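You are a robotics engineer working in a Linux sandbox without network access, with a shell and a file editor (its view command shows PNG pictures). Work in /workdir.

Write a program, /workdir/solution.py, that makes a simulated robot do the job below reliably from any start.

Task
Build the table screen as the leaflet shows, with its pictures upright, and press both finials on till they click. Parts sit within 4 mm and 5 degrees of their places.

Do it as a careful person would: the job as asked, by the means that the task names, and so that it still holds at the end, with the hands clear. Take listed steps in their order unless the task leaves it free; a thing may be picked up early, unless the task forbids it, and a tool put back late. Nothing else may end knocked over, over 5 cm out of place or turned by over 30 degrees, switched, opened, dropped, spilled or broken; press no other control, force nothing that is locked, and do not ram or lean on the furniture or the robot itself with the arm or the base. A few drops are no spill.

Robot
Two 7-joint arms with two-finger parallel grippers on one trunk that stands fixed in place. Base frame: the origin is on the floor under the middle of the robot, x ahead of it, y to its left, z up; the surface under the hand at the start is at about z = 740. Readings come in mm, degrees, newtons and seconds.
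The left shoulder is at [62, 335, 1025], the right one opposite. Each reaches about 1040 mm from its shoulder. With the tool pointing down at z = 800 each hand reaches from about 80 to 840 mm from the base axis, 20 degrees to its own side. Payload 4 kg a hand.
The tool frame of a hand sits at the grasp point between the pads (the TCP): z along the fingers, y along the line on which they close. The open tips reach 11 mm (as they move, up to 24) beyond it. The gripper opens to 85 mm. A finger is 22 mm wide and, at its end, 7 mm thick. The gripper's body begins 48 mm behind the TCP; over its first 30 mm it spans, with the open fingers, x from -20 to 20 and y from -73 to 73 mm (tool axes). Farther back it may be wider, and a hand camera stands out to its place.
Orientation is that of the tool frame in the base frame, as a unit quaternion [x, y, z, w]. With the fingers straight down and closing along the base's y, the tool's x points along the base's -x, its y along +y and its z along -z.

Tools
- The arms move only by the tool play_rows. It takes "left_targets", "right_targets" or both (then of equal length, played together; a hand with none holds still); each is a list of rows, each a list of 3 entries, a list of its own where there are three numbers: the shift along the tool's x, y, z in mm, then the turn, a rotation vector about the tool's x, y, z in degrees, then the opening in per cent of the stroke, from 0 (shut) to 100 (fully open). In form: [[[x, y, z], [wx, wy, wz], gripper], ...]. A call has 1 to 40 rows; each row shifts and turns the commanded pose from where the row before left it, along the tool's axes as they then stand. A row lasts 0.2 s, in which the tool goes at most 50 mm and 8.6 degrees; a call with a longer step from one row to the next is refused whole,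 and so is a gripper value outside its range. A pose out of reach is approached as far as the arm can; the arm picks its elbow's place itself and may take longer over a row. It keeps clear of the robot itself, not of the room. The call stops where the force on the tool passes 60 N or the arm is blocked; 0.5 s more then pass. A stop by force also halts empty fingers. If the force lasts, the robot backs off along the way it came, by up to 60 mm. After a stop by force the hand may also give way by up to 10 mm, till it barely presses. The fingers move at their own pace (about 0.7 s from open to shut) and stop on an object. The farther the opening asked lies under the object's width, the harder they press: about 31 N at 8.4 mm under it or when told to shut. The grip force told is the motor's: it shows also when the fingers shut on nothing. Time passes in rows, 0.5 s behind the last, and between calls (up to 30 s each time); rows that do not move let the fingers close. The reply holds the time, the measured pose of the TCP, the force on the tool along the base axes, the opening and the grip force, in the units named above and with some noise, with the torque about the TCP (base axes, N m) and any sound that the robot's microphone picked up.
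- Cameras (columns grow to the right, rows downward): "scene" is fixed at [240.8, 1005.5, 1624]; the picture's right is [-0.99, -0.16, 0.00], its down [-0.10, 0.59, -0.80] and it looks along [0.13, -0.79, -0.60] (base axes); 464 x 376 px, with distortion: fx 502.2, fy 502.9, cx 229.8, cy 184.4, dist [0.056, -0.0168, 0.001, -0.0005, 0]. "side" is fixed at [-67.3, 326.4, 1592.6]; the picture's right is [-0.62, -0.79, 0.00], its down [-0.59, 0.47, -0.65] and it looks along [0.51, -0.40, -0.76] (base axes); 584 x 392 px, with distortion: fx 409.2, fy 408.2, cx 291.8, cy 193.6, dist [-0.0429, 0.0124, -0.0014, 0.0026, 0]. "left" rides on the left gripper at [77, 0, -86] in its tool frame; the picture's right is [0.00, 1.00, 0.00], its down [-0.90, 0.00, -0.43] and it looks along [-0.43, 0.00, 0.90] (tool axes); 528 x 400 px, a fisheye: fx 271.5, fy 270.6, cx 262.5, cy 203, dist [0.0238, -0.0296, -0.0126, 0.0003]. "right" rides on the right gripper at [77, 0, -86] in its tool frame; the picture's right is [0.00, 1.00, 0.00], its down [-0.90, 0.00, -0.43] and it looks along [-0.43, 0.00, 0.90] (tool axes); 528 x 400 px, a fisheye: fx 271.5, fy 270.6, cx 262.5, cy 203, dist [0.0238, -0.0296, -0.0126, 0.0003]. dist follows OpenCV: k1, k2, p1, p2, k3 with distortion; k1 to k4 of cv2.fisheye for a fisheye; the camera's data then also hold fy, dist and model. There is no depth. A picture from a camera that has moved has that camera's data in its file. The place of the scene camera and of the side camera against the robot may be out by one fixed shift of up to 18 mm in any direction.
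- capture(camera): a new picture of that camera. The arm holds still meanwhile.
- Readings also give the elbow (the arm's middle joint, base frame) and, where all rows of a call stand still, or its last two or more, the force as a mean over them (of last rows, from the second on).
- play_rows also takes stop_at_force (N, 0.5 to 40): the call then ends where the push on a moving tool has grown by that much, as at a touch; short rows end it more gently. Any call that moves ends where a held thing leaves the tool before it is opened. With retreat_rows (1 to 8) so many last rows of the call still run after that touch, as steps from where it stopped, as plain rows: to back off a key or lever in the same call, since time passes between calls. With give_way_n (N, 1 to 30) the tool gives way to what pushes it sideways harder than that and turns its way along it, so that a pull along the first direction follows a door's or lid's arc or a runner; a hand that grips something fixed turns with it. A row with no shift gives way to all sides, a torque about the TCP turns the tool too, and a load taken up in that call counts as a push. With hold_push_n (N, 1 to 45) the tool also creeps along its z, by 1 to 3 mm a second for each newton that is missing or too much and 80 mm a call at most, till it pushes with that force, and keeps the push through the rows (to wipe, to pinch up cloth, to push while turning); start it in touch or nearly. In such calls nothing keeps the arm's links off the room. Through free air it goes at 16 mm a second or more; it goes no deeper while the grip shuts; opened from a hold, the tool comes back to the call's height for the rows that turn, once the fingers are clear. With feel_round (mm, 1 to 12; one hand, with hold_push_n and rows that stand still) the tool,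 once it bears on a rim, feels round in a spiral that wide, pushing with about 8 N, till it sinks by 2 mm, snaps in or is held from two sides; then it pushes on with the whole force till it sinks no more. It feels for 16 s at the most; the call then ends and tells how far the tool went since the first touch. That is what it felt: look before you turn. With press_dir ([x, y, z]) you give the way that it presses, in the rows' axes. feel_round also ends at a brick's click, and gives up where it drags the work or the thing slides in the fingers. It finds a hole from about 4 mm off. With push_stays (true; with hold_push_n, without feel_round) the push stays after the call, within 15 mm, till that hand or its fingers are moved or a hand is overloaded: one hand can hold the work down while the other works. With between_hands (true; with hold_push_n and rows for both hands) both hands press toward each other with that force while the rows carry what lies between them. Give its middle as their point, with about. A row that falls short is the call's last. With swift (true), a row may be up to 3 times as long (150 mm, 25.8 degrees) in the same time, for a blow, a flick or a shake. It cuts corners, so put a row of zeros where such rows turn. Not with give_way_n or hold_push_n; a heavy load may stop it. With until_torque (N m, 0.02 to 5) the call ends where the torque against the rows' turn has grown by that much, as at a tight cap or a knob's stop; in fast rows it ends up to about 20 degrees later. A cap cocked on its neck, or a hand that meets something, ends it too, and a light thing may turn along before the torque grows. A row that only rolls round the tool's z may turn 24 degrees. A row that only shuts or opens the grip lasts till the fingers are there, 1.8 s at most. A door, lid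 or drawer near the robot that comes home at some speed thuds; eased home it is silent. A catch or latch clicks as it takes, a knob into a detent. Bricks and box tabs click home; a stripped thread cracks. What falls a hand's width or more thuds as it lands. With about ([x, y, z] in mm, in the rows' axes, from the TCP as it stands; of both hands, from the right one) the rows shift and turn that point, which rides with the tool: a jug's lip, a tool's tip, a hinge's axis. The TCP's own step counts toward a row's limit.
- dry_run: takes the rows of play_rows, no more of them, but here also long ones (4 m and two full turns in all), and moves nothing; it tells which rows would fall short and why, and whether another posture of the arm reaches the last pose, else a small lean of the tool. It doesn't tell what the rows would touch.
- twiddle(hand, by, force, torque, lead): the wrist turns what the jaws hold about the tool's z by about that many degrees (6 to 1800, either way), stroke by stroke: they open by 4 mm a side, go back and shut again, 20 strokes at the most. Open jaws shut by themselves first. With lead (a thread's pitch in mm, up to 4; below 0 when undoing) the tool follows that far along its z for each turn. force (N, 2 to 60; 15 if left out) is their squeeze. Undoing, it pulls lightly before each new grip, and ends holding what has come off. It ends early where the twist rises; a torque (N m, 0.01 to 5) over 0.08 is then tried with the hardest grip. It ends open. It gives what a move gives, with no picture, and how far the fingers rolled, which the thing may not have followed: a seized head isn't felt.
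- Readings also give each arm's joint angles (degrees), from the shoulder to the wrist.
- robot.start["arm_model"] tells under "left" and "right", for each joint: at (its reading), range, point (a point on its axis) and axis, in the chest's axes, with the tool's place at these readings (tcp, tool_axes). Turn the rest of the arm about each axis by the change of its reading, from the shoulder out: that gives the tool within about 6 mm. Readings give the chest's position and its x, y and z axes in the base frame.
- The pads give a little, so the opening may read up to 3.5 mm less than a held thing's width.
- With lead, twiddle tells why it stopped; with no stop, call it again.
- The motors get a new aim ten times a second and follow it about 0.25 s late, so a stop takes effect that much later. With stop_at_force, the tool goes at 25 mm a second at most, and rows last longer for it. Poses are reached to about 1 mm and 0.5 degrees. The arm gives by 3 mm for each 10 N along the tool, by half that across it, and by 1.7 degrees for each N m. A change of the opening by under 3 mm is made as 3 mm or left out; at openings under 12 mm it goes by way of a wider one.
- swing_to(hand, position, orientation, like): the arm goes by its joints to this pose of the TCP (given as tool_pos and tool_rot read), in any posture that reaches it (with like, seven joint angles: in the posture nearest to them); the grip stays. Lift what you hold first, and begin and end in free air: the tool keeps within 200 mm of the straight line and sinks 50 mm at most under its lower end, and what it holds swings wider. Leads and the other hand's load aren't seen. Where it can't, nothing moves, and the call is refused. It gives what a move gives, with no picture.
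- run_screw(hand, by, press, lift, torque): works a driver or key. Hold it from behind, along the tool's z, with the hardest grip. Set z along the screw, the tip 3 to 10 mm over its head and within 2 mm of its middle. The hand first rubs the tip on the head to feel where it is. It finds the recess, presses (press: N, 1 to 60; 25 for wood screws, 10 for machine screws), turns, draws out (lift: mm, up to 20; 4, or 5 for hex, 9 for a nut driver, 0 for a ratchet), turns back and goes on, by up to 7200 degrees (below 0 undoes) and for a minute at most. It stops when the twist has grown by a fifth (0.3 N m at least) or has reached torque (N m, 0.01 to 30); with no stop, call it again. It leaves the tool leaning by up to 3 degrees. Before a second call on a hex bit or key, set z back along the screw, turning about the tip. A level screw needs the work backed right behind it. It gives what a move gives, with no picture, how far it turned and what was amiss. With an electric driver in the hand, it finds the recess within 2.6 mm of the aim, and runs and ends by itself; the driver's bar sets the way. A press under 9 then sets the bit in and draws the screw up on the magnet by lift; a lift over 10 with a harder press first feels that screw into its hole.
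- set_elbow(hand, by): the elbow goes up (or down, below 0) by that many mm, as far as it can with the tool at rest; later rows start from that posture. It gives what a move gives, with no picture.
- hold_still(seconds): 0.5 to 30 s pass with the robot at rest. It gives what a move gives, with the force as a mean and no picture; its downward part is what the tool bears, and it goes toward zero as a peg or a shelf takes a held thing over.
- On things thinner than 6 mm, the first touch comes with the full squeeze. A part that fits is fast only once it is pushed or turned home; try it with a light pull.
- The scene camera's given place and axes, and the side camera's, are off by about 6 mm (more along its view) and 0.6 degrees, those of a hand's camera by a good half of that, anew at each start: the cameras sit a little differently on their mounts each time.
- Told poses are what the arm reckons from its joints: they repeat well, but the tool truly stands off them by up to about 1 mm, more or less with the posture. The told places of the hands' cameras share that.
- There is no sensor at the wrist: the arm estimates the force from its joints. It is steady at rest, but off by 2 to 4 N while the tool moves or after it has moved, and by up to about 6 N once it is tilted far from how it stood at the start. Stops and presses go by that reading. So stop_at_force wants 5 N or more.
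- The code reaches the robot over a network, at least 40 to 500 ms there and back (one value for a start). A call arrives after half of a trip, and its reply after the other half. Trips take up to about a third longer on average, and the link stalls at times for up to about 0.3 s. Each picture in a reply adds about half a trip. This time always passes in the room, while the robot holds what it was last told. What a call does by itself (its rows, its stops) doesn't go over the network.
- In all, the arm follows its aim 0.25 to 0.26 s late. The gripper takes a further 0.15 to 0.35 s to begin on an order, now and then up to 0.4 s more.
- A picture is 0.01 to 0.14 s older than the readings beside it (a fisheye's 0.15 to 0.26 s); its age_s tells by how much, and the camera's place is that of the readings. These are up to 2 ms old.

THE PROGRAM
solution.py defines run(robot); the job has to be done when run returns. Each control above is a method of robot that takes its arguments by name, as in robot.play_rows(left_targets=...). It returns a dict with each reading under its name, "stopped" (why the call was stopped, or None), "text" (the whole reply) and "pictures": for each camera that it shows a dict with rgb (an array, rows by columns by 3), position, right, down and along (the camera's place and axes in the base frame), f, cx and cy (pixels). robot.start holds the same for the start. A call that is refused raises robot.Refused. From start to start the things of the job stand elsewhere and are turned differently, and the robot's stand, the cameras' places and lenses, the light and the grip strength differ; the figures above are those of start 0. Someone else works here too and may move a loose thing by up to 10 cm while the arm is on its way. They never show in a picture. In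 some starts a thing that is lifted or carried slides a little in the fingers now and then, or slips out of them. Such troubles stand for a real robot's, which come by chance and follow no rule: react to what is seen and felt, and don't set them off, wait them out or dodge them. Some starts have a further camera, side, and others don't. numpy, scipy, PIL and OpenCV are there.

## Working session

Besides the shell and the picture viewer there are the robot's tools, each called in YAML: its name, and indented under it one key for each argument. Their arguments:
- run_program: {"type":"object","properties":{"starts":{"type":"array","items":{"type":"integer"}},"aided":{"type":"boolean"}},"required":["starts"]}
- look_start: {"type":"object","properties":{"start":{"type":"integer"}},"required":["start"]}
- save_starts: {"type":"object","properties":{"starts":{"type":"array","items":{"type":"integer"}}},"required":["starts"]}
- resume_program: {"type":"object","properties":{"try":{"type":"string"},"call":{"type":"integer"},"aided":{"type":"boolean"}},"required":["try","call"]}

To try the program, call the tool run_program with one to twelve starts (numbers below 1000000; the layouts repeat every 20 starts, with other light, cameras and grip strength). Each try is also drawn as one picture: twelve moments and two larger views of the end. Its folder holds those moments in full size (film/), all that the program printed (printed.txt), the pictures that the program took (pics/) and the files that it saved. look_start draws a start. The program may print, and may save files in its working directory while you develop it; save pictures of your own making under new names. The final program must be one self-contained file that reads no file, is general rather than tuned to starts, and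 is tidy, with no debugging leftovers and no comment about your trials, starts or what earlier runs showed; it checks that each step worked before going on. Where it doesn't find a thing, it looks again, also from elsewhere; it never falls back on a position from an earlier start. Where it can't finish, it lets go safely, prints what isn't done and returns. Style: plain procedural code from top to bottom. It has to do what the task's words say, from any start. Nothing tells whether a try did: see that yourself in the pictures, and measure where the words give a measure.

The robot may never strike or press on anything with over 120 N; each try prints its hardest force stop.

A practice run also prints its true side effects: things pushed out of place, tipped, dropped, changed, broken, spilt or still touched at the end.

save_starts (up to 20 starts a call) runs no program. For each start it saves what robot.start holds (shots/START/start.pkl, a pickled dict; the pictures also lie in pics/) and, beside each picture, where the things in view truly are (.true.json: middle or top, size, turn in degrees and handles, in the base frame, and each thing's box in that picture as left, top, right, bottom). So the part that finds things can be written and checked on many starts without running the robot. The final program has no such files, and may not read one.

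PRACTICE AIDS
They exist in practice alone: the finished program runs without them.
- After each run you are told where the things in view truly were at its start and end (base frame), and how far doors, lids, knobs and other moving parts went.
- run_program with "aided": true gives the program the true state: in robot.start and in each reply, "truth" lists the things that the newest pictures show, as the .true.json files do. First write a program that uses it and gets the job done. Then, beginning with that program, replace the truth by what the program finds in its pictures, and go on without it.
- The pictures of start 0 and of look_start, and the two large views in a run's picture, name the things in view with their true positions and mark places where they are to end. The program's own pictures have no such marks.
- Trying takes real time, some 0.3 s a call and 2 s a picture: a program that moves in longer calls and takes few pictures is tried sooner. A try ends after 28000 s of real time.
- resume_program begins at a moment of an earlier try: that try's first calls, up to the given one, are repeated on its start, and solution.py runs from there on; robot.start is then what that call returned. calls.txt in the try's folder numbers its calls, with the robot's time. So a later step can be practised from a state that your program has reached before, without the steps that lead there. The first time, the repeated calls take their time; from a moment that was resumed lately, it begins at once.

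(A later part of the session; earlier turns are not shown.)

```bash
cd /workdir && cat > tools/slides.py <<'E'
import sys,pickle,numpy as np
from scipy.spatial.transform import Rotation as R
np.set_printoptions(precision=1,suppress=True,linewidth=220)
for d in sys.argv[1:]:
    L=pickle.load(open(d+'/log.pkl','rb'))
    print('==',d)
    last={}
    for i,(n,k,o) in enumerate(L):
        if not isinstance(o,dict) or n=='capture' or not o.get('truth'): continue
        for h in('left','right'):
            if o[h+'_grip_force']<10: last.pop(h,None); continue
            p=np.array(o[h+'_tool_pos']); r=R.from_quat(o[h+'_tool_rot']).as_matrix()
            T=[t for t in o['truth'] if t['name'] not in('screen base','screen leaflet','post board','panel board')]
            if h in last: T=[t for t in T if t['name']==last[h][0]]
            if not T: continue
            t=min(T,key=lambda t:np.linalg.norm(r.T@(np.array(t['centre'])-p)-last[h][1]) if h in last else np.linalg.norm((np.array(t['centre'])-p)*[1,1,.2]))
            loc=r.T@(np.array(t['centre'])-p)
            if h in last and np.linalg.norm(loc-last[h][1])>2.5: print(i,n[:5],h[0],t['name'],last[h][1],'->',loc,'tilt',last[h][2],t['tilt'],'grip',o[h+'_grip_force'],'w',o[h+'_gripper_width'],'stop' if o.get('stopped') else '')
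            last[h]=(t['name'],loc,t['tilt'])
E
python tools/slides.py runs/011_start* runs/012_start* | cut -c1-150 | awk '/^==/{c=0} {if(c++<9) print}'
```

```text
== runs/011_start2
== runs/011_start3
71 play_ r carved brace [-8.3  0.7 23.4] -> [-8.5  0.8 32.1] tilt 0 1 grip 21.2 w 10.1 
259 play_ l narrow panel [-0.9  0.6 32.4] -> [-1.  -0.2 37.7] tilt 1 1 grip 19.2 w 5.8 
345 play_ l top rail [-0.8 -0.3 11. ] -> [  -9.  -146.1  192.9] tilt 7 23 grip 17.3 w 0.0 stop
== runs/011_start8
== runs/011_start9
== runs/012_start0
== runs/012_start1
68 play_ r carved brace [-10.5  -0.7  21.6] -> [-11.3  -0.2  29.7] tilt 0 1 grip 33.5 w 10.0 
69 swing r carved brace [-11.3  -0.2  29.7] -> [-9.   0.4 33.5] tilt 1 0 grip 34.0 w 10.0 
331 play_ l top rail [ 2.4 -0.2 11.3] -> [-0.   0.1 23.9] tilt 0 0 grip 34.0 w 10.0 stop
371 play_ l top rail [1.1 0.  9.2] -> [ 0.4 -0.2 13.2] tilt 0 0 grip 34.0 w 22.0 
409 swing l top rail [ 1.4 -0.4 12.7] -> [ 0.3  0.4 15.4] tilt 12 4 grip 33.4 w 22.0 
== runs/012_start10
== runs/012_start12
== runs/012_start13
== runs/012_start17
== runs/012_start19
74 play_ r carved brace [-7.2  0.7 22.4] -> [-7.6  0.4 27.3] tilt 1 1 grip 25.6 w 10.0 
128 swing r carved brace [11.2 -0.1 22.5] -> [11.2 -0.5 29.4] tilt 0 6 grip 25.7 w 10.0 
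160 play_ r grooved post [-0.   0.1 74.9] -> [-0.2 -0.2 95.4] tilt 0 0 grip 25.1 w 20.0 
313 play_ r grooved post [-1.8  0.1 95. ] -> [-1.6  6.1 96.1] tilt 1 5 grip 26.3 w 20.4 
== runs/012_start4
428 swing r brass finial [-11.4   1.5  22.9] -> [-10.5  -0.9  23.9] tilt 178 126 grip 29.5 w 17.9 
== runs/012_start5
== runs/012_start6
== runs/012_start7
== runs/012_start8
```

```bash
cd /workdir && cp solution.py /tmp/solution_dev.py && sed -n 212,218p runs/012_start12/calls.txt | cut -c1-150 && cat > solution.py <<'E'
import numpy as np
def show(o,h='right'):
    print(o['time_s'],o[h+'_tool_pos'],o[h+'_ft_force'],o['stopped'],[l for l in o['text'].split('\n') if not l.startswith(('time_s','left','right','chest')) and l.strip()])
    for t in o.get('truth') or []:
        if t['name'] in('screen base','grooved post'): print('   ',t['name'],t['centre'],t['yaw'],t['tilt'],t['foot_top_z'])
def run(robot):
    z=[[0,0,0],[0,0,0],0]
    show(robot.start)
    show(robot.play_rows(right_targets=[z]*3,hold_push_n=8,feel_round=3))
    show(robot.hold_still(seconds=0.5))
E
```

```text
212 394.5 s capture
213 394.9 s capture
214 396.1 s play_rows
215 398.2 s play_rows
216 402.4 s play_rows
217 403.4 s swing_to
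218 404.8 s swing_to
```

resume_program:
  try: "012_start12"
  call: 215
  aided: true

```text
start 12: the program ran to its end; ended at 417 s after 2 calls; force stops 0; side effects: sc post0 is still touched; picture: runs/013_start12/film.png
truly, at the start (base frame, mm): screen base middle [454.0, 5.0, 756.0], turned -30.0 degrees; carved brace middle [527.0, -227.0, 789.0], turned -90.0 degrees; carved brace middle [527.0, -289.0, 789.0], turned -90.0 degrees; carved brace middle [527.0, -351.0, 789.0], turned -90.0 degrees; carved brace middle [527.0, -413.0, 789.0], turned -90.0 degrees; grooved post middle [615.0, -270.0, 851.0], turned -180.0 degrees; grooved post middle [615.0, -370.0, 851.0], turned -180.0 degrees; narrow panel middle [571.0, 288.0, 769.0], turned -91.0 degrees; middle rail middle [511.0, 289.0, 756.0], turned -91.0 degrees; plum blossom panel middle [641.0, 287.0, 801.0], turned -91.0 degrees; top rail middle [382.0, 231.0, 751.0], turned 97.0 degrees; brass finial middle [444.0, -208.0, 758.0], turned 165.0 degrees; brass finial middle [411.0, -426.0, 749.0], turned 118.0 degrees; post board middle [545.0, -320.0, 755.0], turned -90.0 degrees; screen leaflet middle [809.0, -40.0, 873.0], turned -97.0 degrees; panel board middle [546.0, 288.0, 751.0], turned -91.0 degrees
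truly, at the end (base frame, mm): screen base middle [454.0, 6.0, 756.0], turned -30.0 degrees; carved brace middle [540.0, -6.0, 797.0], turned -29.0 degrees; carved brace middle [507.0, -63.0, 797.0], turned 150.0 degrees; carved brace middle [402.0, 74.0, 798.0], turned -30.0 degrees; carved brace middle [369.0, 17.0, 798.0], turned 150.0 degrees; grooved post middle [525.0, -36.0, 874.0], turned 151.0 degrees; grooved post middle [615.0, -370.0, 851.0], turned -180.0 degrees; narrow panel middle [571.0, 288.0, 769.0], turned -91.0 degrees; middle rail middle [511.0, 289.0, 756.0], turned -91.0 degrees; plum blossom panel middle [641.0, 287.0, 801.0], turned -91.0 degrees; top rail middle [382.0, 231.0, 751.0], turned 97.0 degrees; brass finial middle [443.0, -212.0, 758.0], turned -101.0 degrees; brass finial middle [411.0, -426.0, 749.0], turned 118.0 degrees; screen leaflet middle [809.0, -40.0, 873.0], turned -97.0 degrees; post board middle [545.0, -320.0, 755.0], turned -90.0 degrees; panel board middle [546.0, 288.0, 751.0], turned -91.0 degrees
398.2 [523.7, -34.7, 949.7] [1.5, 0.3, 1.1] stopped in row 7 (right hand): the force on the tool changed by as much as was asked; the commanded pose now lies on the row's line, as far along as the tool got ["stopped in row 7 (right hand): the force on the tool changed by as much as was asked; the commanded pose now lies on the row's line, as far along as the tool got"]
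    screen base [454.0, 6.0, 756.0] -30.0 0 [740.0, 773.0]
    grooved post [525.0, -35.0, 874.0] 152.0 1 [773.0, 976.0]
    grooved post [615.0, -370.0, 851.0] -180.0 0 [750.0, 953.0]
415.6 [524.4, -36.4, 949.5] [-0.1, 2.9, 5.9] None ['the right tool went since the first touch: [0.5, -2.0, -0.1]']
    screen base [454.0, 6.0, 756.0] -30.0 0 [740.0, 773.0]
    grooved post [525.0, -36.0, 874.0] 151.0 0 [773.0, 976.0]
    grooved post [615.0, -370.0, 851.0] -180.0 0 [750.0, 953.0]
416.8 [524.4, -36.5, 949.5] [-0.1, 2.8, 5.9] None []
    screen base [454.0, 6.0, 756.0] -30.0 0 [740.0, 773.0]
    grooved post [525.0, -36.0, 874.0] 151.0 0 [773.0, 976.0]
    grooved post [615.0, -370.0, 851.0] -180.0 0 [750.0, 953.0]
```

```bash
cd /workdir && cat tools/build.sh && cat > tools/resume.py <<'E'
"""resume.py RUN CALL [extra.py]: solution.py that restores the last snapshot at or before CALL"""
import sys,pickle,base64,subprocess
S=pickle.load(open('runs/'+sys.argv[1]+'/snaps.pkl','rb'))
c=int(sys.argv[2]); s=[x for x in S if x[1]<=c][-1]
print('snapshot',s[0],s[1],[a if not hasattr(a,'shape') else 'arr' for a in s[2] if not isinstance(a,(list,dict))])
st=s[3]
txt=(open(sys.argv[3]).read() if len(sys.argv)>3 else '')+"\n_RESUME=%r\n"%base64.b64encode(pickle.dumps(st)).decode()
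open('/tmp/extra.py','w').write(txt)
subprocess.run(['tools/build.sh','/tmp/extra.py'])
E
python - <<'E'
import re
s=open('/workdir/tools/rec.py').read()
s=s.replace("take_readings(r.hold_still(seconds=0.5)); build(r)","take_readings(r.start)\n            for _a in arms.values(): _a['aim'] = _a['pose']\n            globals().get('experiment', build)(r)")
s=s.replace("            if n == 'capture': s.truth","            if n != 'capture' and o.get('truth'): s.now = o['truth']\n            if n == 'capture': s.truth")
s=s.replace("def _state():","""def _show(tag, hand, *names):
    o = _R.log[-1][2]
    print(tag, round(_R.t), np.round(arms[hand]['pose'][:3, 3], 1), arms[hand]['force'], (o.get('stopped') or '')[:17], [l[:90] for l in o['text'].split('\\n') if not l.startswith(('time_s', 'left', 'right', 'chest', 'stopped')) and l.strip()] or '', end=' ')
    for n in names:
        c = [t for t in _R.now if t['name'] == _NAME.get(n, n)]
        if c:
            t = min(c, key=lambda t: np.linalg.norm((arms[hand]['pose'][:3, 3] - t['centre']) * [1, 1, .2])); print('|', n[:4], *[int(v) for v in t['centre']], 'y', int(t['yaw']), 't', t['tilt'], 'foot', int(t['foot_top_z'][0] - 773), end=' ')
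    print()
def _state():""")
open('/workdir/tools/rec.py','w').write(s)
E
cat > /tmp/x1.py <<'E'
def experiment(robot):
    h='right'; z=[[0,0,0],[0,0,0],0]
    start=aimed(h)
    for yaw in (-1.5,):
        go(robot,h,shift(z=3)@start); go(robot,h,shift(z=3)@start@turn(z=-yaw)); 
        base=aimed(h)
        for dx,dy in ((-1.5,0.5),(-1,0.5),(-1,0),(-1.5,0),(-1.5,1),(-1,1),(-0.5,0.5)):
            go(robot,h,shift(dx,dy,0)@base); move(robot,h,shift(dx,dy,-10)@base,1,stop_at_force=8); _show(f'{dx} {dy}',h,'base','post')
            go(robot,h,shift(z=base[2,3]-aimed(h)[2,3])@aimed(h))
E
python tools/resume.py 012_start12 215 /tmp/x1.py
```

```text
#!/bin/bash
# usage: build.sh [extra.py]  -> solution.py with recorder
cd /workdir; cat src/[a-z]_*.py $1 tools/rec.py > solution.py; python3 -m py_compile solution.py && wc -l solution.py
1718 solution.py
snapshot measure 210 ['right', ('item', 18), 'arr']
```

resume_program:
  try: "012_start12"
  call: 215
  aided: true

```text
start 12: the program ran to its end; ended at 434 s after 23 calls; force stops 0; side effects: sc post0 is still touched; picture: runs/014_start12/film.png
truly, at the start (base frame, mm): screen base middle [454.0, 5.0, 756.0], turned -30.0 degrees; carved brace middle [527.0, -227.0, 789.0], turned -90.0 degrees; carved brace middle [527.0, -289.0, 789.0], turned -90.0 degrees; carved brace middle [527.0, -351.0, 789.0], turned -90.0 degrees; carved brace middle [527.0, -413.0, 789.0], turned -90.0 degrees; grooved post middle [615.0, -270.0, 851.0], turned -180.0 degrees; grooved post middle [615.0, -370.0, 851.0], turned -180.0 degrees; narrow panel middle [571.0, 288.0, 769.0], turned -91.0 degrees; middle rail middle [511.0, 289.0, 756.0], turned -91.0 degrees; plum blossom panel middle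 [641.0, 287.0, 801.0], turned -91.0 degrees; top rail middle [382.0, 231.0, 751.0], turned 97.0 degrees; brass finial middle [444.0, -208.0, 758.0], turned 165.0 degrees; brass finial middle [411.0, -426.0, 749.0], turned 118.0 degrees; post board middle [545.0, -320.0, 755.0], turned -90.0 degrees; screen leaflet middle [809.0, -40.0, 873.0], turned -97.0 degrees; panel board middle [546.0, 288.0, 751.0], turned -91.0 degrees
truly, at the end (base frame, mm): screen base middle [454.0, 6.0, 756.0], turned -30.0 degrees; carved brace middle [540.0, -6.0, 798.0], turned -30.0 degrees; carved brace middle [507.0, -63.0, 798.0], turned 150.0 degrees; carved brace middle [402.0, 74.0, 798.0], turned -30.0 degrees; carved brace middle [369.0, 17.0, 798.0], turned 150.0 degrees; grooved post middle [525.0, -34.0, 877.0], turned 150.0 degrees; grooved post middle [615.0, -370.0, 851.0], turned -180.0 degrees; narrow panel middle [571.0, 288.0, 769.0], turned -91.0 degrees; middle rail middle [511.0, 289.0, 756.0], turned -91.0 degrees; plum blossom panel middle [641.0, 287.0, 801.0], turned -91.0 degrees; top rail middle [382.0, 231.0, 751.0], turned 97.0 degrees; brass finial middle [443.0, -212.0, 758.0], turned -101.0 degrees; brass finial middle [411.0, -426.0, 749.0], turned 118.0 degrees; screen leaflet middle [809.0, -40.0, 873.0], turned -97.0 degrees; post board middle [545.0, -320.0, 755.0], turned -90.0 degrees; panel board middle [546.0, 288.0, 751.0], turned -91.0 degrees
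-1.5 0.5 404 [521.7 -34.3 942.6] [0.4 2.3 0.1]   | base 454 6 756 y -30 t 0 foot -33 | post 523 -34 867 y 150 t 1 foot -7 
-1 0.5 409 [522.2 -34.3 943.3] [ 0.8  1.5 -0.4]   | base 454 6 756 y -30 t 0 foot -33 | post 523 -34 868 y 150 t 0 foot -7 
-1 0 414 [522.4 -34.5 942.4] [ 1.   2.1 -0.5]   | base 454 6 756 y -30 t 0 foot -33 | post 523 -34 867 y 150 t 0 foot -7 
-1.5 0 418 [522.2 -34.4 942.8] [ 0.4  1.4 -0.8]   | base 454 6 756 y -30 t 0 foot -33 | post 523 -34 868 y 150 t 0 foot -7 
-1.5 1 423 [522.  -33.9 943.1] [ 1.   1.  -0.8]   | base 454 6 756 y -30 t 0 foot -33 | post 523 -34 868 y 150 t 1 foot -7 
-1 1 428 [522.4 -33.6 943.3] [-0.3  0.5 -1. ]   | base 454 6 756 y -30 t 0 foot -33 | post 523 -34 868 y 150 t 1 foot -7 
-0.5 0.5 433 [523.8 -34.7 949.8] [ 0.6  0.7 -0.8] stopped in row 11  | base 454 6 756 y -30 t 0 foot -33 | post 525 -34 874 y 150 t 1 foot 0 
real 44 cpu 0 sim 434.1
```

```bash
cd /workdir && cat > /tmp/x1.py <<'E'
def experiment(robot):
    h='right'; z=[[0,0,0],[0,0,0],0]
    start=shift(-1.3,0.4,3)@aimed(h)
    for yaw,dx,dy,rad,push in ((-1.5,1.5,0,3,8),(-1.5,0,1.5,3,8),(-1.5,-1,-1,2,8),(-1.5,2,2,4,8),(-1.5,1.5,0,2,5),(0,1.5,0,2,8),(0,0,0,2,8),(-3,-1,1,2,8),(-1.5,-1.5,0,2,4),(-1.5,0,-2,3,12)):
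        base=shift(dx,dy,0)@start@turn(z=-yaw)
        go(robot,h,base); r=move(robot,h,shift(z=-8)@base,1,stop_at_force=8); _show(f'yaw {yaw} {dx} {dy} r{rad} p{push}',h,'base','post')
        if r['stopped']:
            after_move(h,robot.play_rows(right_targets=[z]*2,hold_push_n=push,feel_round=rad)); _show('     felt',h,'base','post')
        arms[h]['aim']=arms[h]['pose']
        go(robot,h,shift(z=base[2,3]-aimed(h)[2,3])@aimed(h),3)
E
python tools/resume.py 012_start12 215 /tmp/x1.py
```

```text
1719 solution.py
snapshot measure 210 ['right', ('item', 18), 'arr']
```

resume_program:
  try: "012_start12"
  call: 215
  aided: true

```text
start 12: the program ran to its end; ended at 501 s after 35 calls; force stops 0; side effects: sc post0 is still touched; sc brace1 does not stay where it was left; picture: runs/015_start12/film.png
truly, at the start (base frame, mm): screen base middle [454.0, 5.0, 756.0], turned -30.0 degrees; carved brace middle [527.0, -227.0, 789.0], turned -90.0 degrees; carved brace middle [527.0, -289.0, 789.0], turned -90.0 degrees; carved brace middle [527.0, -351.0, 789.0], turned -90.0 degrees; carved brace middle [527.0, -413.0, 789.0], turned -90.0 degrees; grooved post middle [615.0, -270.0, 851.0], turned -180.0 degrees; grooved post middle [615.0, -370.0, 851.0], turned -180.0 degrees; narrow panel middle [571.0, 288.0, 769.0], turned -91.0 degrees; middle rail middle [511.0, 289.0, 756.0], turned -91.0 degrees; plum blossom panel middle [641.0, 287.0, 801.0], turned -91.0 degrees; top rail middle [382.0, 231.0, 751.0], turned 97.0 degrees; brass finial middle [444.0, -208.0, 758.0], turned 165.0 degrees; brass finial middle [411.0, -426.0, 749.0], turned 118.0 degrees; post board middle [545.0, -320.0, 755.0], turned -90.0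 degrees; screen leaflet middle [809.0, -40.0, 873.0], turned -97.0 degrees; panel board middle [546.0, 288.0, 751.0], turned -91.0 degrees
truly, at the end (base frame, mm): screen base middle [454.0, 0.0, 768.0], turned -30.0 degrees; carved brace middle [537.0, -9.0, 816.0], turned -30.0 degrees; carved brace middle [503.0, -67.0, 816.0], turned 151.0 degrees; carved brace middle [398.0, 70.0, 801.0], turned -30.0 degrees; carved brace middle [366.0, 13.0, 801.0], turned 150.0 degrees; grooved post middle [522.0, -37.0, 877.0], turned 150.0 degrees; grooved post middle [615.0, -370.0, 851.0], turned -180.0 degrees; narrow panel middle [571.0, 288.0, 769.0], turned -91.0 degrees; middle rail middle [511.0, 289.0, 756.0], turned -91.0 degrees; plum blossom panel middle [641.0, 287.0, 801.0], turned -91.0 degrees; top rail middle [382.0, 231.0, 751.0], turned 97.0 degrees; brass finial middle [443.0, -212.0, 758.0], turned -101.0 degrees; brass finial middle [411.0, -426.0, 749.0], turned 118.0 degrees; screen leaflet middle [809.0, -40.0, 873.0], turned -97.0 degrees; post board middle [545.0, -320.0, 755.0], turned -90.0 degrees; panel board middle [546.0, 288.0, 751.0], turned -91.0 degrees
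yaw -1.5 1.5 0 r3 p8 402 [523.  -34.1 944.7] [ 0.3 -0.1  1.5]   | base 454 6 756 y -30 t 0 foot -33 | post 523 -34 869 y 150 t 0 foot -5 
yaw -1.5 0 1.5 r3 p8 407 [523.2 -33.2 944.9] [ 0.  -0.1 -0.1]   | base 455 6 756 y -30 t 0 foot -33 | post 524 -33 870 y 150 t 1 foot -5 
yaw -1.5 -1 -1 r2 p8 412 [521.4 -34.8 944. ] [-0.2  2.3 -1. ]   | base 455 6 756 y -30 t 0 foot -33 | post 523 -34 869 y 150 t 1 foot -6 
yaw -1.5 2 2 r4 p8 416 [524.2 -32.8 949.9] [ 0.5  0.2 -0.9] stopped in row 9   | base 455 5 756 y -30 t 0 foot -33 | post 525 -33 874 y 150 t 1 foot 0 
     felt 430 [520.5 -29.3 931.3] [ 1.2  1.2 -0.7] stopped in row 2  ['the right tool went since the first touch: [-3.7, 3.5, -18.6]'] | base 454 6 756 y -30 t 0 foot -33 | post 522 -31 856 y 150 t 2 foot -19 
yaw -1.5 1.5 0 r2 p5 436 [524.1 -33.7 949.5] [-1.   3.1  0.5] stopped in row 8   | base 454 6 756 y -30 t 0 foot -33 | post 525 -34 875 y 150 t 2 foot 0 
     felt 453 [523.4 -33.  949.5] [ 1.2 -0.5  5.8]  ['the right tool went since the first touch: [-0.3, 0.9, -0.1]'] | base 454 6 756 y -30 t 0 foot -33 | post 524 -34 874 y 149 t 2 foot 0 
yaw 0 1.5 0 r2 p8 459 [522.7 -32.6 949.3] [ 1.   1.5 -0.3] stopped in row 8   | base 454 6 756 y -30 t 0 foot -33 | post 523 -33 874 y 153 t 2 foot 0 
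     felt 470 [523.1 -33.  929.7] [ 0.9  2.4 -0.3] stopped in row 2  ['the right tool went since the first touch: [-0.1, -0.1, -19.7]'] | base 454 5 756 y -30 t 0 foot -33 | post 523 -33 855 y 150 t 1 foot -20 
yaw 0 0 0 r2 p8 476 [522.8 -33.5 949.5] [1.2 1.5 0. ] stopped in row 9   | base 454 5 756 y -30 t 0 foot -33 | post 523 -34 874 y 151 t 2 foot 0 
     felt 484 [524.  -34.1 929.8] [ 0.8  0.5 -0.3] stopped in row 2  ['the right tool went since the first touch: [0.8, -0.2, -19.6]'] | base 454 4 756 y -31 t 0 foot -33 | post 524 -35 855 y 149 t 1 foot -20 
yaw -3 -1 1 r2 p8 490 [522.2 -33.2 944.5] [ 2.1  1.1 -5. ]   | base 455 5 765 y -31 t 4 foot -32 | post 522 -34 870 y 149 t 1 foot -5 
yaw -1.5 -1.5 0 r2 p4 495 [521.3 -34.6 945.2] [ 1.4  1.4 -3. ]   | base 454 1 763 y -30 t 4 foot -34 | post 522 -36 870 y 150 t 2 foot -5 
yaw -1.5 0 -2 r3 p12 500 [522.2 -36.1 945. ] [ 1.5  1.6 -3.5]   | base 455 0 762 y -30 t 4 foot -34 | post 523 -37 870 y 150 t 2 foot -5 
real 151 cpu 0 sim 501.2
```

```bash
cd /workdir && python - <<'E'
import pickle,numpy as np,sys
sys.path.insert(0,'tools')
from dbg import module
m=module()
np.set_printoptions(precision=1,suppress=True,linewidth=220)
for run in ('012_start7','012_start13'):
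  S=pickle.load(open(f'runs/{run}/snaps.pkl','rb'))
  out=[]
  for name,c,a,st in S:
    if name=='measure':
        h=a[0]; A=st[1][h]
        if A['held'] is None: out.append('\n'); continue
        d=A['pose'][:3,3]-A['aim'][:3,3]; r=m.step_between(A['aim'],A['pose'])[3:]
        out.append(f"{st[0][A['held']]['kind'][:5]} {d} r{r}; ")
  print(''.join(out)[:2600])
E
```

```text
brace [ 0.  -0.1  0.1] r[-0.2  0.2  0. ]; brace [ 0.4 -0.1  0.5] r[-0.  -0.1 -0.1]; 
brace [-0.   0.1 -0.3] r[-0.2 -0.1 -0.2]; brace [ 0.2 -0.4  0.3] r[-0.  -0.1 -0.1]; brace [0.1 0.3 0.4] r[ 0.1 -0.2  0.1]; 
brace [ 0.  -0.4 -0.3] r[ 0.1  0.  -0.1]; brace [-0.3 -0.3  0.2] r[-0.1  0.  -0.1]; brace [-0.3 -0.1 -0.4] r[-0.2 -0.  -0.1]; 
brace [-0.   0.  -0.1] r[ 0.1  0.  -0.1]; brace [0.1 0.4 0.5] r[-0.1 -0.1  0.2]; brace [-0.1 -0.2  0.1] r[-0.1 -0.1 -0.2]; 
post [ 0.6 -0.   0.3] r[ 0.1  0.  -0.3]; post [-0.3 -0.  -0.4] r[0.2 0.2 0.1]; post [-0.1 -0.2  0.4] r[ 0.2 -0.  -0. ]; 
post [ 0.1 -0.2  0.2] r[ 0.2 -0.1  0.3]; post [ 0.2  0.3 -0.1] r[ 0.3 -0.1  0. ]; post [-0.3  0.1  0.1] r[-0.1  0.1  0.2]; 
narro [ 0.1 -0.  -0.1] r[-0.2  0.1 -0.1]; narro [ 0.1 -0.2 -0.1] r[0.1 0.  0.1]; narro [ 0.3  0.1 -0.4] r[-0.3 -0.1  0. ]; 
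middl [ 0.3 -0.1  0.3] r[0.  0.  0.1]; middl [ 0.5 -0.4  0.5] r[ 0.1  0.1 -0.1]; 
plum  [ 0.3 -0.  -0. ] r[ 0.   0.  -0.2]; plum  [-0.6  0.9 -0.2] r[ 0.2  0.1 -0. ]; 
top r [-0.1  0.1 -0.1] r[ 0.3 -0.   0.2]; top r [-0.3 -0.1  0.2] r[-0.1 -0.1 -0.1]; 
finia [ 0.1 -0.   0.1] r[-0.   0.1 -0.1]; finia [-0.3  0.  -0.4] r[-0.3  0.   0.1]; finia [-0.2 -0.7 -0.2] r[-0.2  0.2 -0. ]; finia [-0.   0.1  0.1] r[ 0.1 -0.1  0.1]; finia [-0.   0.1  0.3] r[ 0.   0.1 -0.2]; finia [-0.   0.2  0.3] r[-0.  -0.1 -0.2]; finia [ 0.5  0.2 -0.4] r[ 0.2 -0.  -0.1]; finia [ 0.   0.7 -0. ] r[-0.1  0.3  0. ]; finia [-0.5 -0.1  0.5] r[-0.2  0.1 -0.2]; 
brace [-0.   0.1  0.3] r[ 0. -0.  0.]; brace [-0.3  0.2  0.2] r[-0.   0.2 -0.3]; brace [-0.4  0.8 -0.4] r[-0.2 -0.   0.1]; 
brace [0.1 0.2 0.2] r[ 0.2  0.1 -0.3]; brace [-0.   0.7 -0.3] r[0.1 0.  0. ]; brace [ 0.1 -0.5 -0.1] r[-0.1 -0.   0.1]; brace [0.2 0.6 0.1] r[0.1 0.  0. ]; brace [-0.4  0.3 -0.3] r[-0.1 -0.2  0. ]; brace [-0.3  0.1 -0.3] r[-0.2  0.2  0. ]; brace [-0.5  0.3  0.2] r[-0.1 -0.1 -0.1]; brace [-0.5  0.8 -0. ] r[ 0.1  0.2 -0. ]; brace [-0.1 -0.2 -0.7] r[-0.   0.2  0. ]; brace [-0.1  0.3 -0.2] r[-0.1  0.1 -0. ]; brace [ 0.3  0.6 -0.1] r[0.1 0.1 0.1]; brace [ 0.1  0.6 -0.5] r[0.  0.1 0.1]; brace [ 0.2 -0.1  0.3] r[-0.  -0.  -0.2]; brace [-0.9  0.2 -0.1] r[-0.1 -0.  -0.2]; brace [-0.4  0.2 -0.1] r[-0.2 -0.1 -0.1]; brace [-0.5  0.2  0.4] r[-0.2 -0.2 -0.2]; 
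```

```bash
cd /workdir && cat tools/dbg.py; cat tools/t4.py | head -60
```

```text
import sys,glob,pickle,types,time,os
import numpy as np
from PIL import Image,ImageDraw
np.set_printoptions(precision=2,suppress=True,linewidth=200)
def source():
    return ''.join(open(f).read() for f in sorted(glob.glob('/workdir/src/[a-z]_*.py')))
def module():
    m=types.ModuleType('sol'); open('/tmp/sol_src.py','w').write(source()); exec(compile(source(),'/tmp/sol_src.py','exec'),m.__dict__); return m
def draw(m,view,items,others,scale=2,crop=None,margin=25,gain=1.0):
    im=Image.fromarray(np.clip(view['rgb']*gain,0,255).astype(np.uint8)); im=im.resize((im.width*scale,im.height*scale),Image.BICUBIC); d=ImageDraw.Draw(im); allp=[]
    for it in items:
        e=m.outline(view,it,others)
        if not len(e['points']): continue
        T=m.inverse(view['pose'])@it['pose']; q,n,f,off=m.find_edges(view,e,T,2); p=m.to_pixels(view,m.carry(T,e['points'])); allp.append(p)
        for a,ok,o in zip((p+.5)*scale,f,off):
            c=(0,255,0) if ok and abs(o)<.8 else (255,255,0) if ok else (255,0,255); d.rectangle([a[0]-.5,a[1]-.5,a[0]+.5,a[1]+.5],fill=c)
    if crop is True and allp:
        p=np.vstack(allp); crop=(max(0,p[:,0].min()-margin),max(0,p[:,1].min()-margin),min(528,p[:,0].max()+margin),min(400,p[:,1].max()+margin))
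    if crop and crop is not True: im=im.crop([int(c*scale) for c in crop])
    return im.rotate(180)
def pack(ims,out='/workdir/v/a.png',width=1800):
    x=y=h=0; pos=[]
    for im in ims:
        if x+im.width>width and x: x=0;y+=h+2;h=0
        pos.append((x,y)); x+=im.width+2; h=max(h,im.height)
    W=Image.new('RGB',(max(p[0]+i.width for p,i in zip(pos,ims)),y+h))
    for p,im in zip(pos,ims): W.paste(im,p)
    W.save(out)
def oldview(m,f,width=85.1):
    r=pickle.load(open(f,'rb')); h=list(r['pictures'])[0]; T=m.shift(*r['pose'][0]); T[:3,:3]=r['pose'][1]
    if 'read' in r: width=r['read'][h+'_gripper_width']
    v=m.make_view(r['pictures'][h],h,T,width); v['r']=r; return v
def rundir(s,lo=8,hi=10):
    return sorted(d for d in glob.glob(f'/workdir/runs/*_start{s}') if lo<=int(os.path.basename(d)[:3])<=hi)[-1]
def load_run(m,d):
    """views (with 'truth','call') of a recorded run"""
    L=pickle.load(open(d+'/log.pkl','rb')); st=L[0][2]; m.set_up_arms(st); V=[]
    files=sorted(f for f in glob.glob(d+'/pics/*.png') if not os.path.basename(f).startswith('000')); k=0
    first=[]
    for h in m.HANDS:
        a=m.arms[h]; v=m.make_view(st['pictures'][h],h,a['pose'],a['width']); v['reading']=a['pose']; v['call']=0; first.append(v)
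    for i,(n,kw,o) in enumerate(L[1:],1):
        if not isinstance(o,dict): continue
        if n=='capture':
            h=kw['camera']; p=dict(o['pictures'][h]); p['rgb']=np.array(Image.open(files[k]).convert('RGB')); k+=1
            if h not in m.HANDS: continue
            a=m.arms[h]; v=m.make_view(p,h,a['pose'],a['width']); v['reading']=a['pose']; v['truth']=o.get('truth'); v['call']=i; V.append(v)
        elif 'left_tool_pos' in o: m.take_readings(o)
    return L,first,V
import sys; sys.path.insert(0,'/workdir/tools')
from dbg import *
m=module(); globals().update({k:v for k,v in m.__dict__.items() if not k.startswith('__')})
NAME={'base':'screen base','brace':'carved brace','post':'grooved post','plum panel':'plum blossom panel','finial':'brass finial','leaflet':'screen leaflet'}
def err(it,truth):
    c=[t for t in truth if t['name']==NAME.get(it['kind'],it['kind'])]
    if not c: return 'no truth'
    p=middle_of(it); t=min(c,key=lambda t:np.linalg.norm(p-t['centre']))
    ax=it['pose'][:3,2] if it['kind']=='finial' else it['pose'][:3,0]
    per=180 if it['kind'] in ALIKE and it['kind']!='finial' else 360
    off=90 if it['kind'] in('leaflet','post board','panel board','brace') else 0
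    return f"{p-t['centre']} yaw {(heading(ax)-t['yaw']-off+per/2)%per-per/2:.1f} tilt {np.degrees(np.arccos(min(1,it['pose'][2,2]))):.0f}/{t['tilt']}"
if __name__=='__main__':
  for s in map(int,sys.argv[1:]):
    L,F,V=load_run(m,rundir(s)); t0=time.time(); scene[:]=[thing('table',shift(z=TABLE))]
    truth=L[0][2]['truth']+[t for v in V for t in v['truth']]
    for v in F: learn_table_looks(v)
    scene.append(find_wall(F[1])); print('start',s,'wall',scene[-1]['pose'][1,3],[arms[h]['table looks'] for h in HANDS])
    if not V: continue
    views=V[:4]+V[7:11]
    scene.append(thing('base',search('base',views,WHOLE_TABLE,1)[0])); print('  cal',np.round(calibrate(views),2))
    for h in HANDS: print('     ',step_between(np.eye(4),arms[h]['lens']))
    for kind in('leaflet','post board','panel board'):
        it=best_match(kind,views,search(kind,views,WHOLE_TABLE,5),RACKS.get(kind,()))
        if it: scene.append(it); print('  ',kind,round(it['share'],2),err(it,truth),round(time.time()-t0,1))
        else: print('  ',kind,'NOT FOUND')
    sh=calibrate(views); print('  cal',np.round(sh,2),round(time.time()-t0,1))
    for h in HANDS: print('     ',step_between(np.eye(4),arms[h]['lens']),step_between(np.eye(4),inverse(arms[h]['lens']@arms[h]['fingers'])))
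    for it in scene[2:]: print('  ',it['kind'],err(it,truth))
    parts=[thing(k,b['pose']@seat) for b in scene if b['kind'] in RACKS for k,seat in RACKS[b['kind']]]; scene.extend(parts)
    for it in parts:
        sh=fit(nearest_views(views,middle_of(it)),[it],scene,[([it],*looseness(it))]); print('  ',it['kind'],round(sh[0],2),err(it,truth))
    for kind in('top rail','middle rail','finial','finial'):
        G=search(kind,views,WHOLE_TABLE,5); it=best_match(kind,views,G)
        if it: scene.append(it); print('  ',kind,len(G),round(it['share'],2),err(it,truth),round(time.time()-t0,1))
        else: print('  ',kind,len(G),'NOT FOUND')
    pickle.dump(([(i['kind'],i['pose']) for i in scene],{h:(arms[h]['lens'],arms[h]['fingers'],arms[h]['table looks']) for h in HANDS}),open(f'/workdir/v/scene{s}.pkl','wb'))
def setup(s,n=None):
    L,F,V=load_run(m,rundir(s)); S,C=pickle.load(open(f'/workdir/v/scene{s}.pkl','rb'))
    for h in HANDS: arms[h]['lens'],arms[h]['fingers'],arms[h]['table looks']=C[h]
    scene[:]=[thing(*x) for x in S[:n]]
    truth=L[0][2]['truth']+[t for v in V for t in v['truth']]
    return [corrected(v) for v in V[:4]+V[7:11]],truth
```

```bash
cd /workdir && cat >> tools/dbg.py <<'E'
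import copy,json
NAME={'base':'screen base','brace':'carved brace','post':'grooved post','plum panel':'plum blossom panel','finial':'brass finial','leaflet':'screen leaflet'}
class Run:
    """replays measure / look_closely snapshots offline"""
    def __init__(s,m,d):
        s.m=m; s.d='/workdir/runs/'+d; s.L=pickle.load(open(s.d+'/log.pkl','rb')); s.S=pickle.load(open(s.d+'/snaps.pkl','rb'))
        s.Refused=RuntimeError
        caps=[i for i,e in enumerate(s.L) if e[0]=='capture' and isinstance(e[2],dict)]
        s.files={}
        fs=sorted(f for f in glob.glob(s.d+'/pics/*.png') if not os.path.basename(f).startswith('000'))
        for i in caps:
            f=f"{s.d}/pics/{i:03d}_{s.L[i][1]['camera']}.png"
            s.files[i]=f
        if not all(os.path.exists(f) for f in s.files.values()): s.files=dict(zip(caps,fs))
    def restore(s,snap):
        m=s.m; st=copy.deepcopy(snap[3]); m.scene[:]=[dict(i,shape=m.SHAPES[i['kind']]) for i in st[0]]
        for h,a in st[1].items(): m.arms[h]=dict(a,held=None if a['held'] is None else m.scene[a['held']])
        s.i=snap[1]
        return [m.scene[a[1]] if isinstance(a,tuple) and a[:1]==('item',) and a[1] is not None else a for a in snap[2]]
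    def hold_still(s,**k):
        s.i+=1; assert s.L[s.i][0]=='hold_still',s.L[s.i][0]; s.truth=s.L[s.i][2].get('truth') or []; return s.L[s.i][2]
    def capture(s,camera):
        s.i+=1; n,k,o=s.L[s.i]; assert n=='capture' and k['camera']==camera
        p=dict(o['pictures'][camera]); p['rgb']=np.array(Image.open(s.files[s.i]).convert('RGB')); s.truth=s.truth+(o.get('truth') or [])
        return dict(o,pictures={camera:p})
    def snaps(s,name,call=None): return [x for x in s.S if x[0]==name and (call is None or x[1]<call<=x[1]+3)]
    def true(s,it):
        c=[t for t in s.truth if t['name']==NAME.get(it['kind'],it['kind'])]
        p=s.m.middle_of(it); return min(c,key=lambda t:np.linalg.norm(p-t['centre'])) if c else None
def spy(m):
    if not hasattr(m,'_look'):
        m._look=m.look
        def look(*a): m.VIEWS=m._look(*a); return m.VIEWS
        m.look=look
E
cat > /tmp/t.py <<'E'
import sys; sys.path.insert(0,'/workdir/tools')
from dbg import *
m=module(); spy(m); ims=[]
for run,call in (('012_start13',108),('012_start13',154)):
    R=Run(m,run); sn=R.snaps('measure',call)[0]; a=R.restore(sn); print(m.measure(R,*a)); it=a[1]
    for v in m.VIEWS:
        c=m.project(v,it['pose'][:3,3]); ims.append(draw(m,v,[it,m.the_base()]+m.seated(),m.scene+[w['gripper'] for w in m.VIEWS],4,(c[0]-110,c[1]-70,c[0]+110,c[1]+70)))
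pack(ims)
E
python /tmp/t.py
```

```text
0.8012339577137951
0.7810086816140522
```

View /workdir/v/a.png

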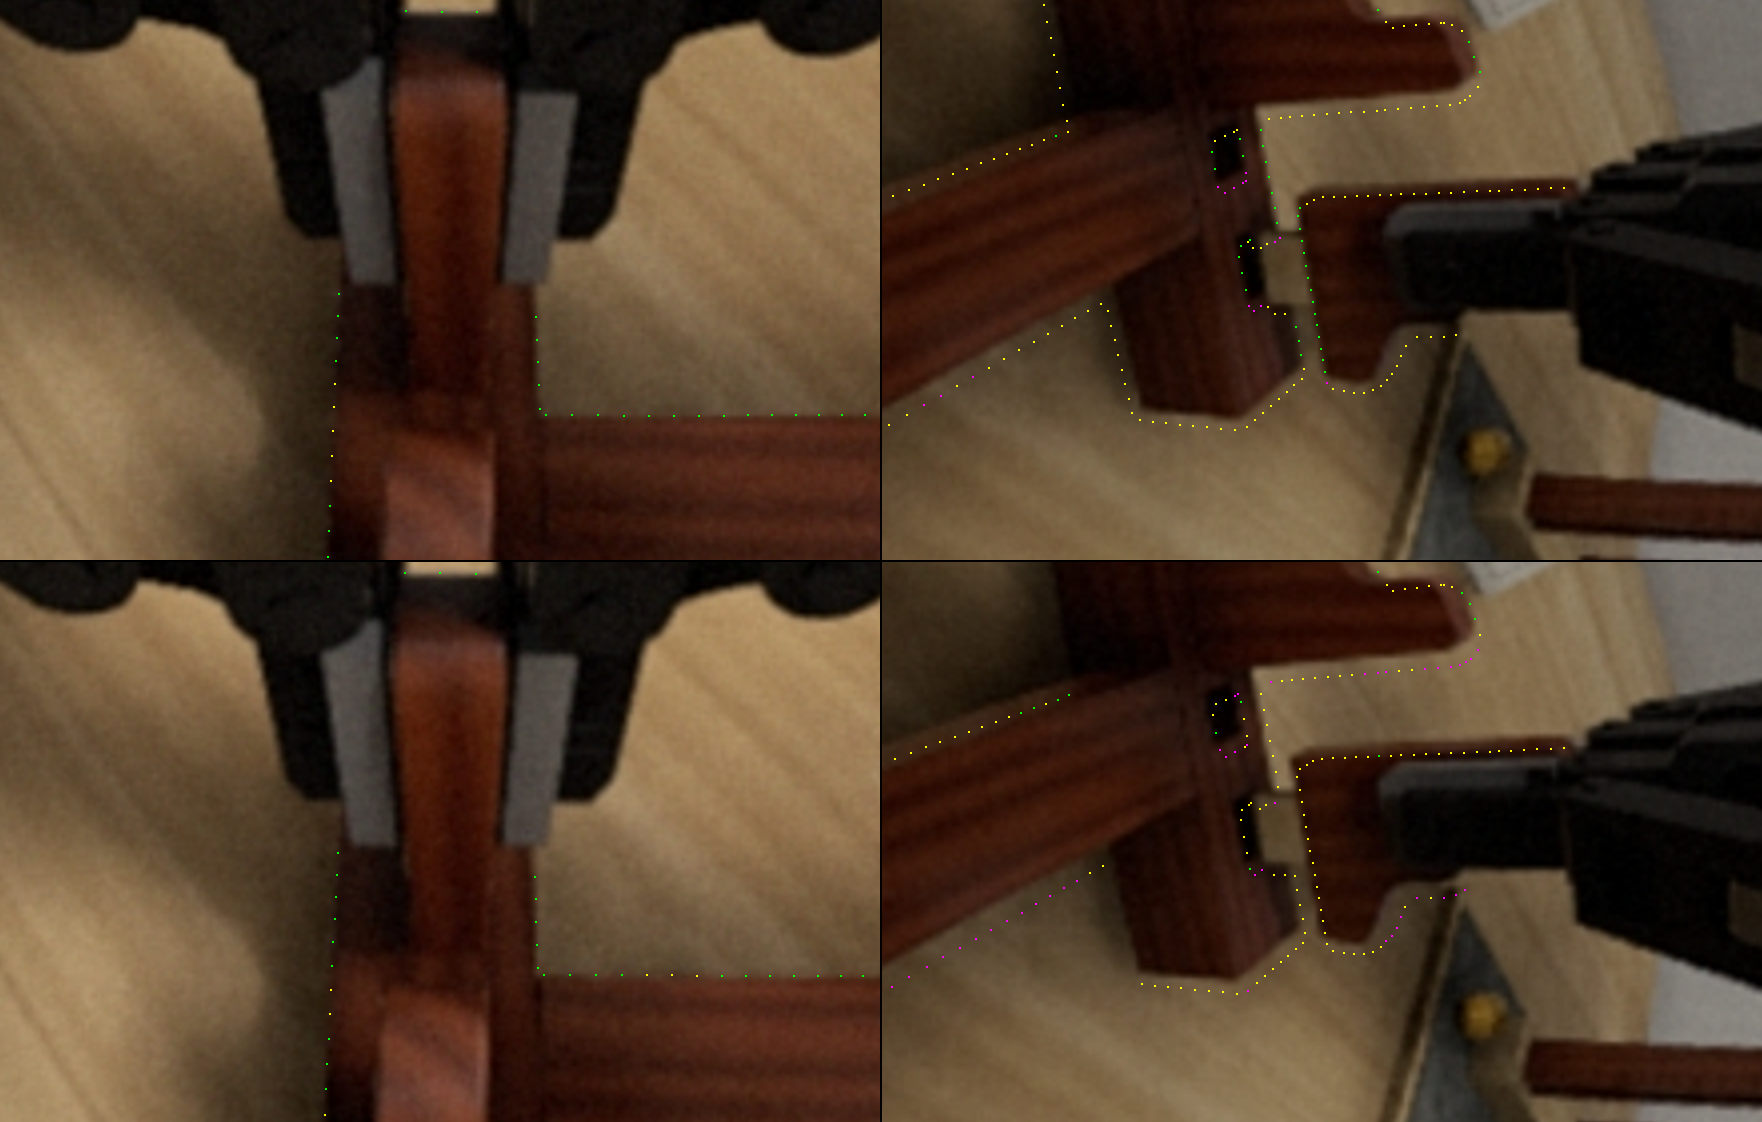

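```bash
cd /workdir && tools/notes.sh 012_start1 366 386; tools/notes.sh 012_start17 335 366; python - <<'E'
import pickle
for r,c in(('012_start1',381),('012_start1',384),('012_start17',360),('012_start17',363)):
    L=pickle.load(open(f'/workdir/runs/{r}/log.pkl','rb'))
    print(r,c,[(t['name'][:9],t['centre'],t['yaw'],t['tilt']) for t in L[c][2]['truth'] if t['name'] in('grooved post','top rail','screen base','plum blossom panel')])
E
grep -h real runs/012*/printed.txt
```

```text
[369 t773] grip l top rail 22.0 cost 1.0
[377 t794] meas l top rail 0.77 0.67 d [-0.4 -0.6 -4.  -0.6 -0.1 -0.2] E[ 0.3 -1.5  0.1] y0.1 t0.7/0 | base E[ 0.2 -0.9  1.4] y-0.3 t0.0/0
[382 t799] meas l top rail 0.81 0.67 d [-0.4 -0.1  0.1 -0.3  0.1  0. ] E[ 0.  -0.7 -0.1] y-0.3 t0.3/1 | base E[-0.2 -0.6  1.6] y-0.1 t0.0/0
[384 t804] stop: stopped in row 13 (left hand)
[385 t806] seat_part TROUBLE the top rail catches on its way in
[344 t780] grip r top rail 22.3 cost 0.0
[347 t785] HAND OVER True
[349 t788] REFUSED swing_to it found no way there; nothing moved
[356 t817] meas r top rail 0.74 0.87 d [ 0.1 -1.8 -0.   1.8  0.2 -0.1] E[-1.  -0.8 -0.5] y-0.3 t1.7/4 | base E[-0.8 -1.1  0.7] y-0.3 t0.0/0
[361 t824] meas r top rail 0.71 0.87 d [-0.2 -0.1 -0.2  0.1 -0.1  0. ] E[ 0.2 -1.   0.4] y-0.2 t0.4/2 | base E[-0.6 -1.2  0.6] y-0.3 t0.0/0
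[363 t830] stop: stopped in row 12 (right hand)
[364 t832] seat_part TROUBLE the top rail catches on its way in
012_start1 381 [('screen ba', [329.0, 21.0, 756.0], -33.0, 0), ('grooved p', [396.0, -23.0, 854.0], 146.0, 0), ('grooved p', [261.0, 66.0, 855.0], -33.0, 1), ('plum blos', [327.0, 23.0, 879.0], -33.0, 1), ('top rail', [329.0, 21.0, 980.0], 147.0, 1)]
012_start1 384 [('screen ba', [329.0, 21.0, 756.0], -33.0, 0), ('grooved p', [395.0, -22.0, 855.0], 146.0, 1), ('grooved p', [261.0, 66.0, 855.0], -33.0, 1), ('plum blos', [328.0, 23.0, 879.0], -33.0, 0), ('top rail', [329.0, 21.0, 963.0], 147.0, 7)]
012_start17 360 [('screen ba', [383.0, 29.0, 756.0], 175.0, 0), ('grooved p', [463.0, 22.0, 854.0], 175.0, 0), ('grooved p', [302.0, 36.0, 855.0], -5.0, 1), ('plum blos', [381.0, 29.0, 879.0], -5.0, 0), ('top rail', [382.0, 29.0, 979.0], 175.0, 2)]
012_start17 363 [('screen ba', [383.0, 29.0, 756.0], 175.0, 0), ('grooved p', [462.0, 22.0, 855.0], 175.0, 0), ('grooved p', [302.0, 37.0, 855.0], -5.0, 1), ('plum blos', [381.0, 29.0, 879.0], -5.0, 0), ('top rail', [384.0, 28.0, 963.0], 175.0, 8)]
real 1456 cpu 85 sim 1255.5
real 1298 cpu 61 sim 1125.9
real 1711 cpu 125 sim 1681.9
real 977 cpu 43 sim 738.1
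real 628 cpu 29 sim 445.7
real 1355 cpu 62 sim 1138.3
real 876 cpu 32 sim 669.3
real 1194 cpu 50 sim 988.7
real 1767 cpu 151 sim 1807.0
real 1353 cpu 92 sim 1263.5
real 1326 cpu 87 sim 1087.2
real 1473 cpu 68 sim 1244.2
```

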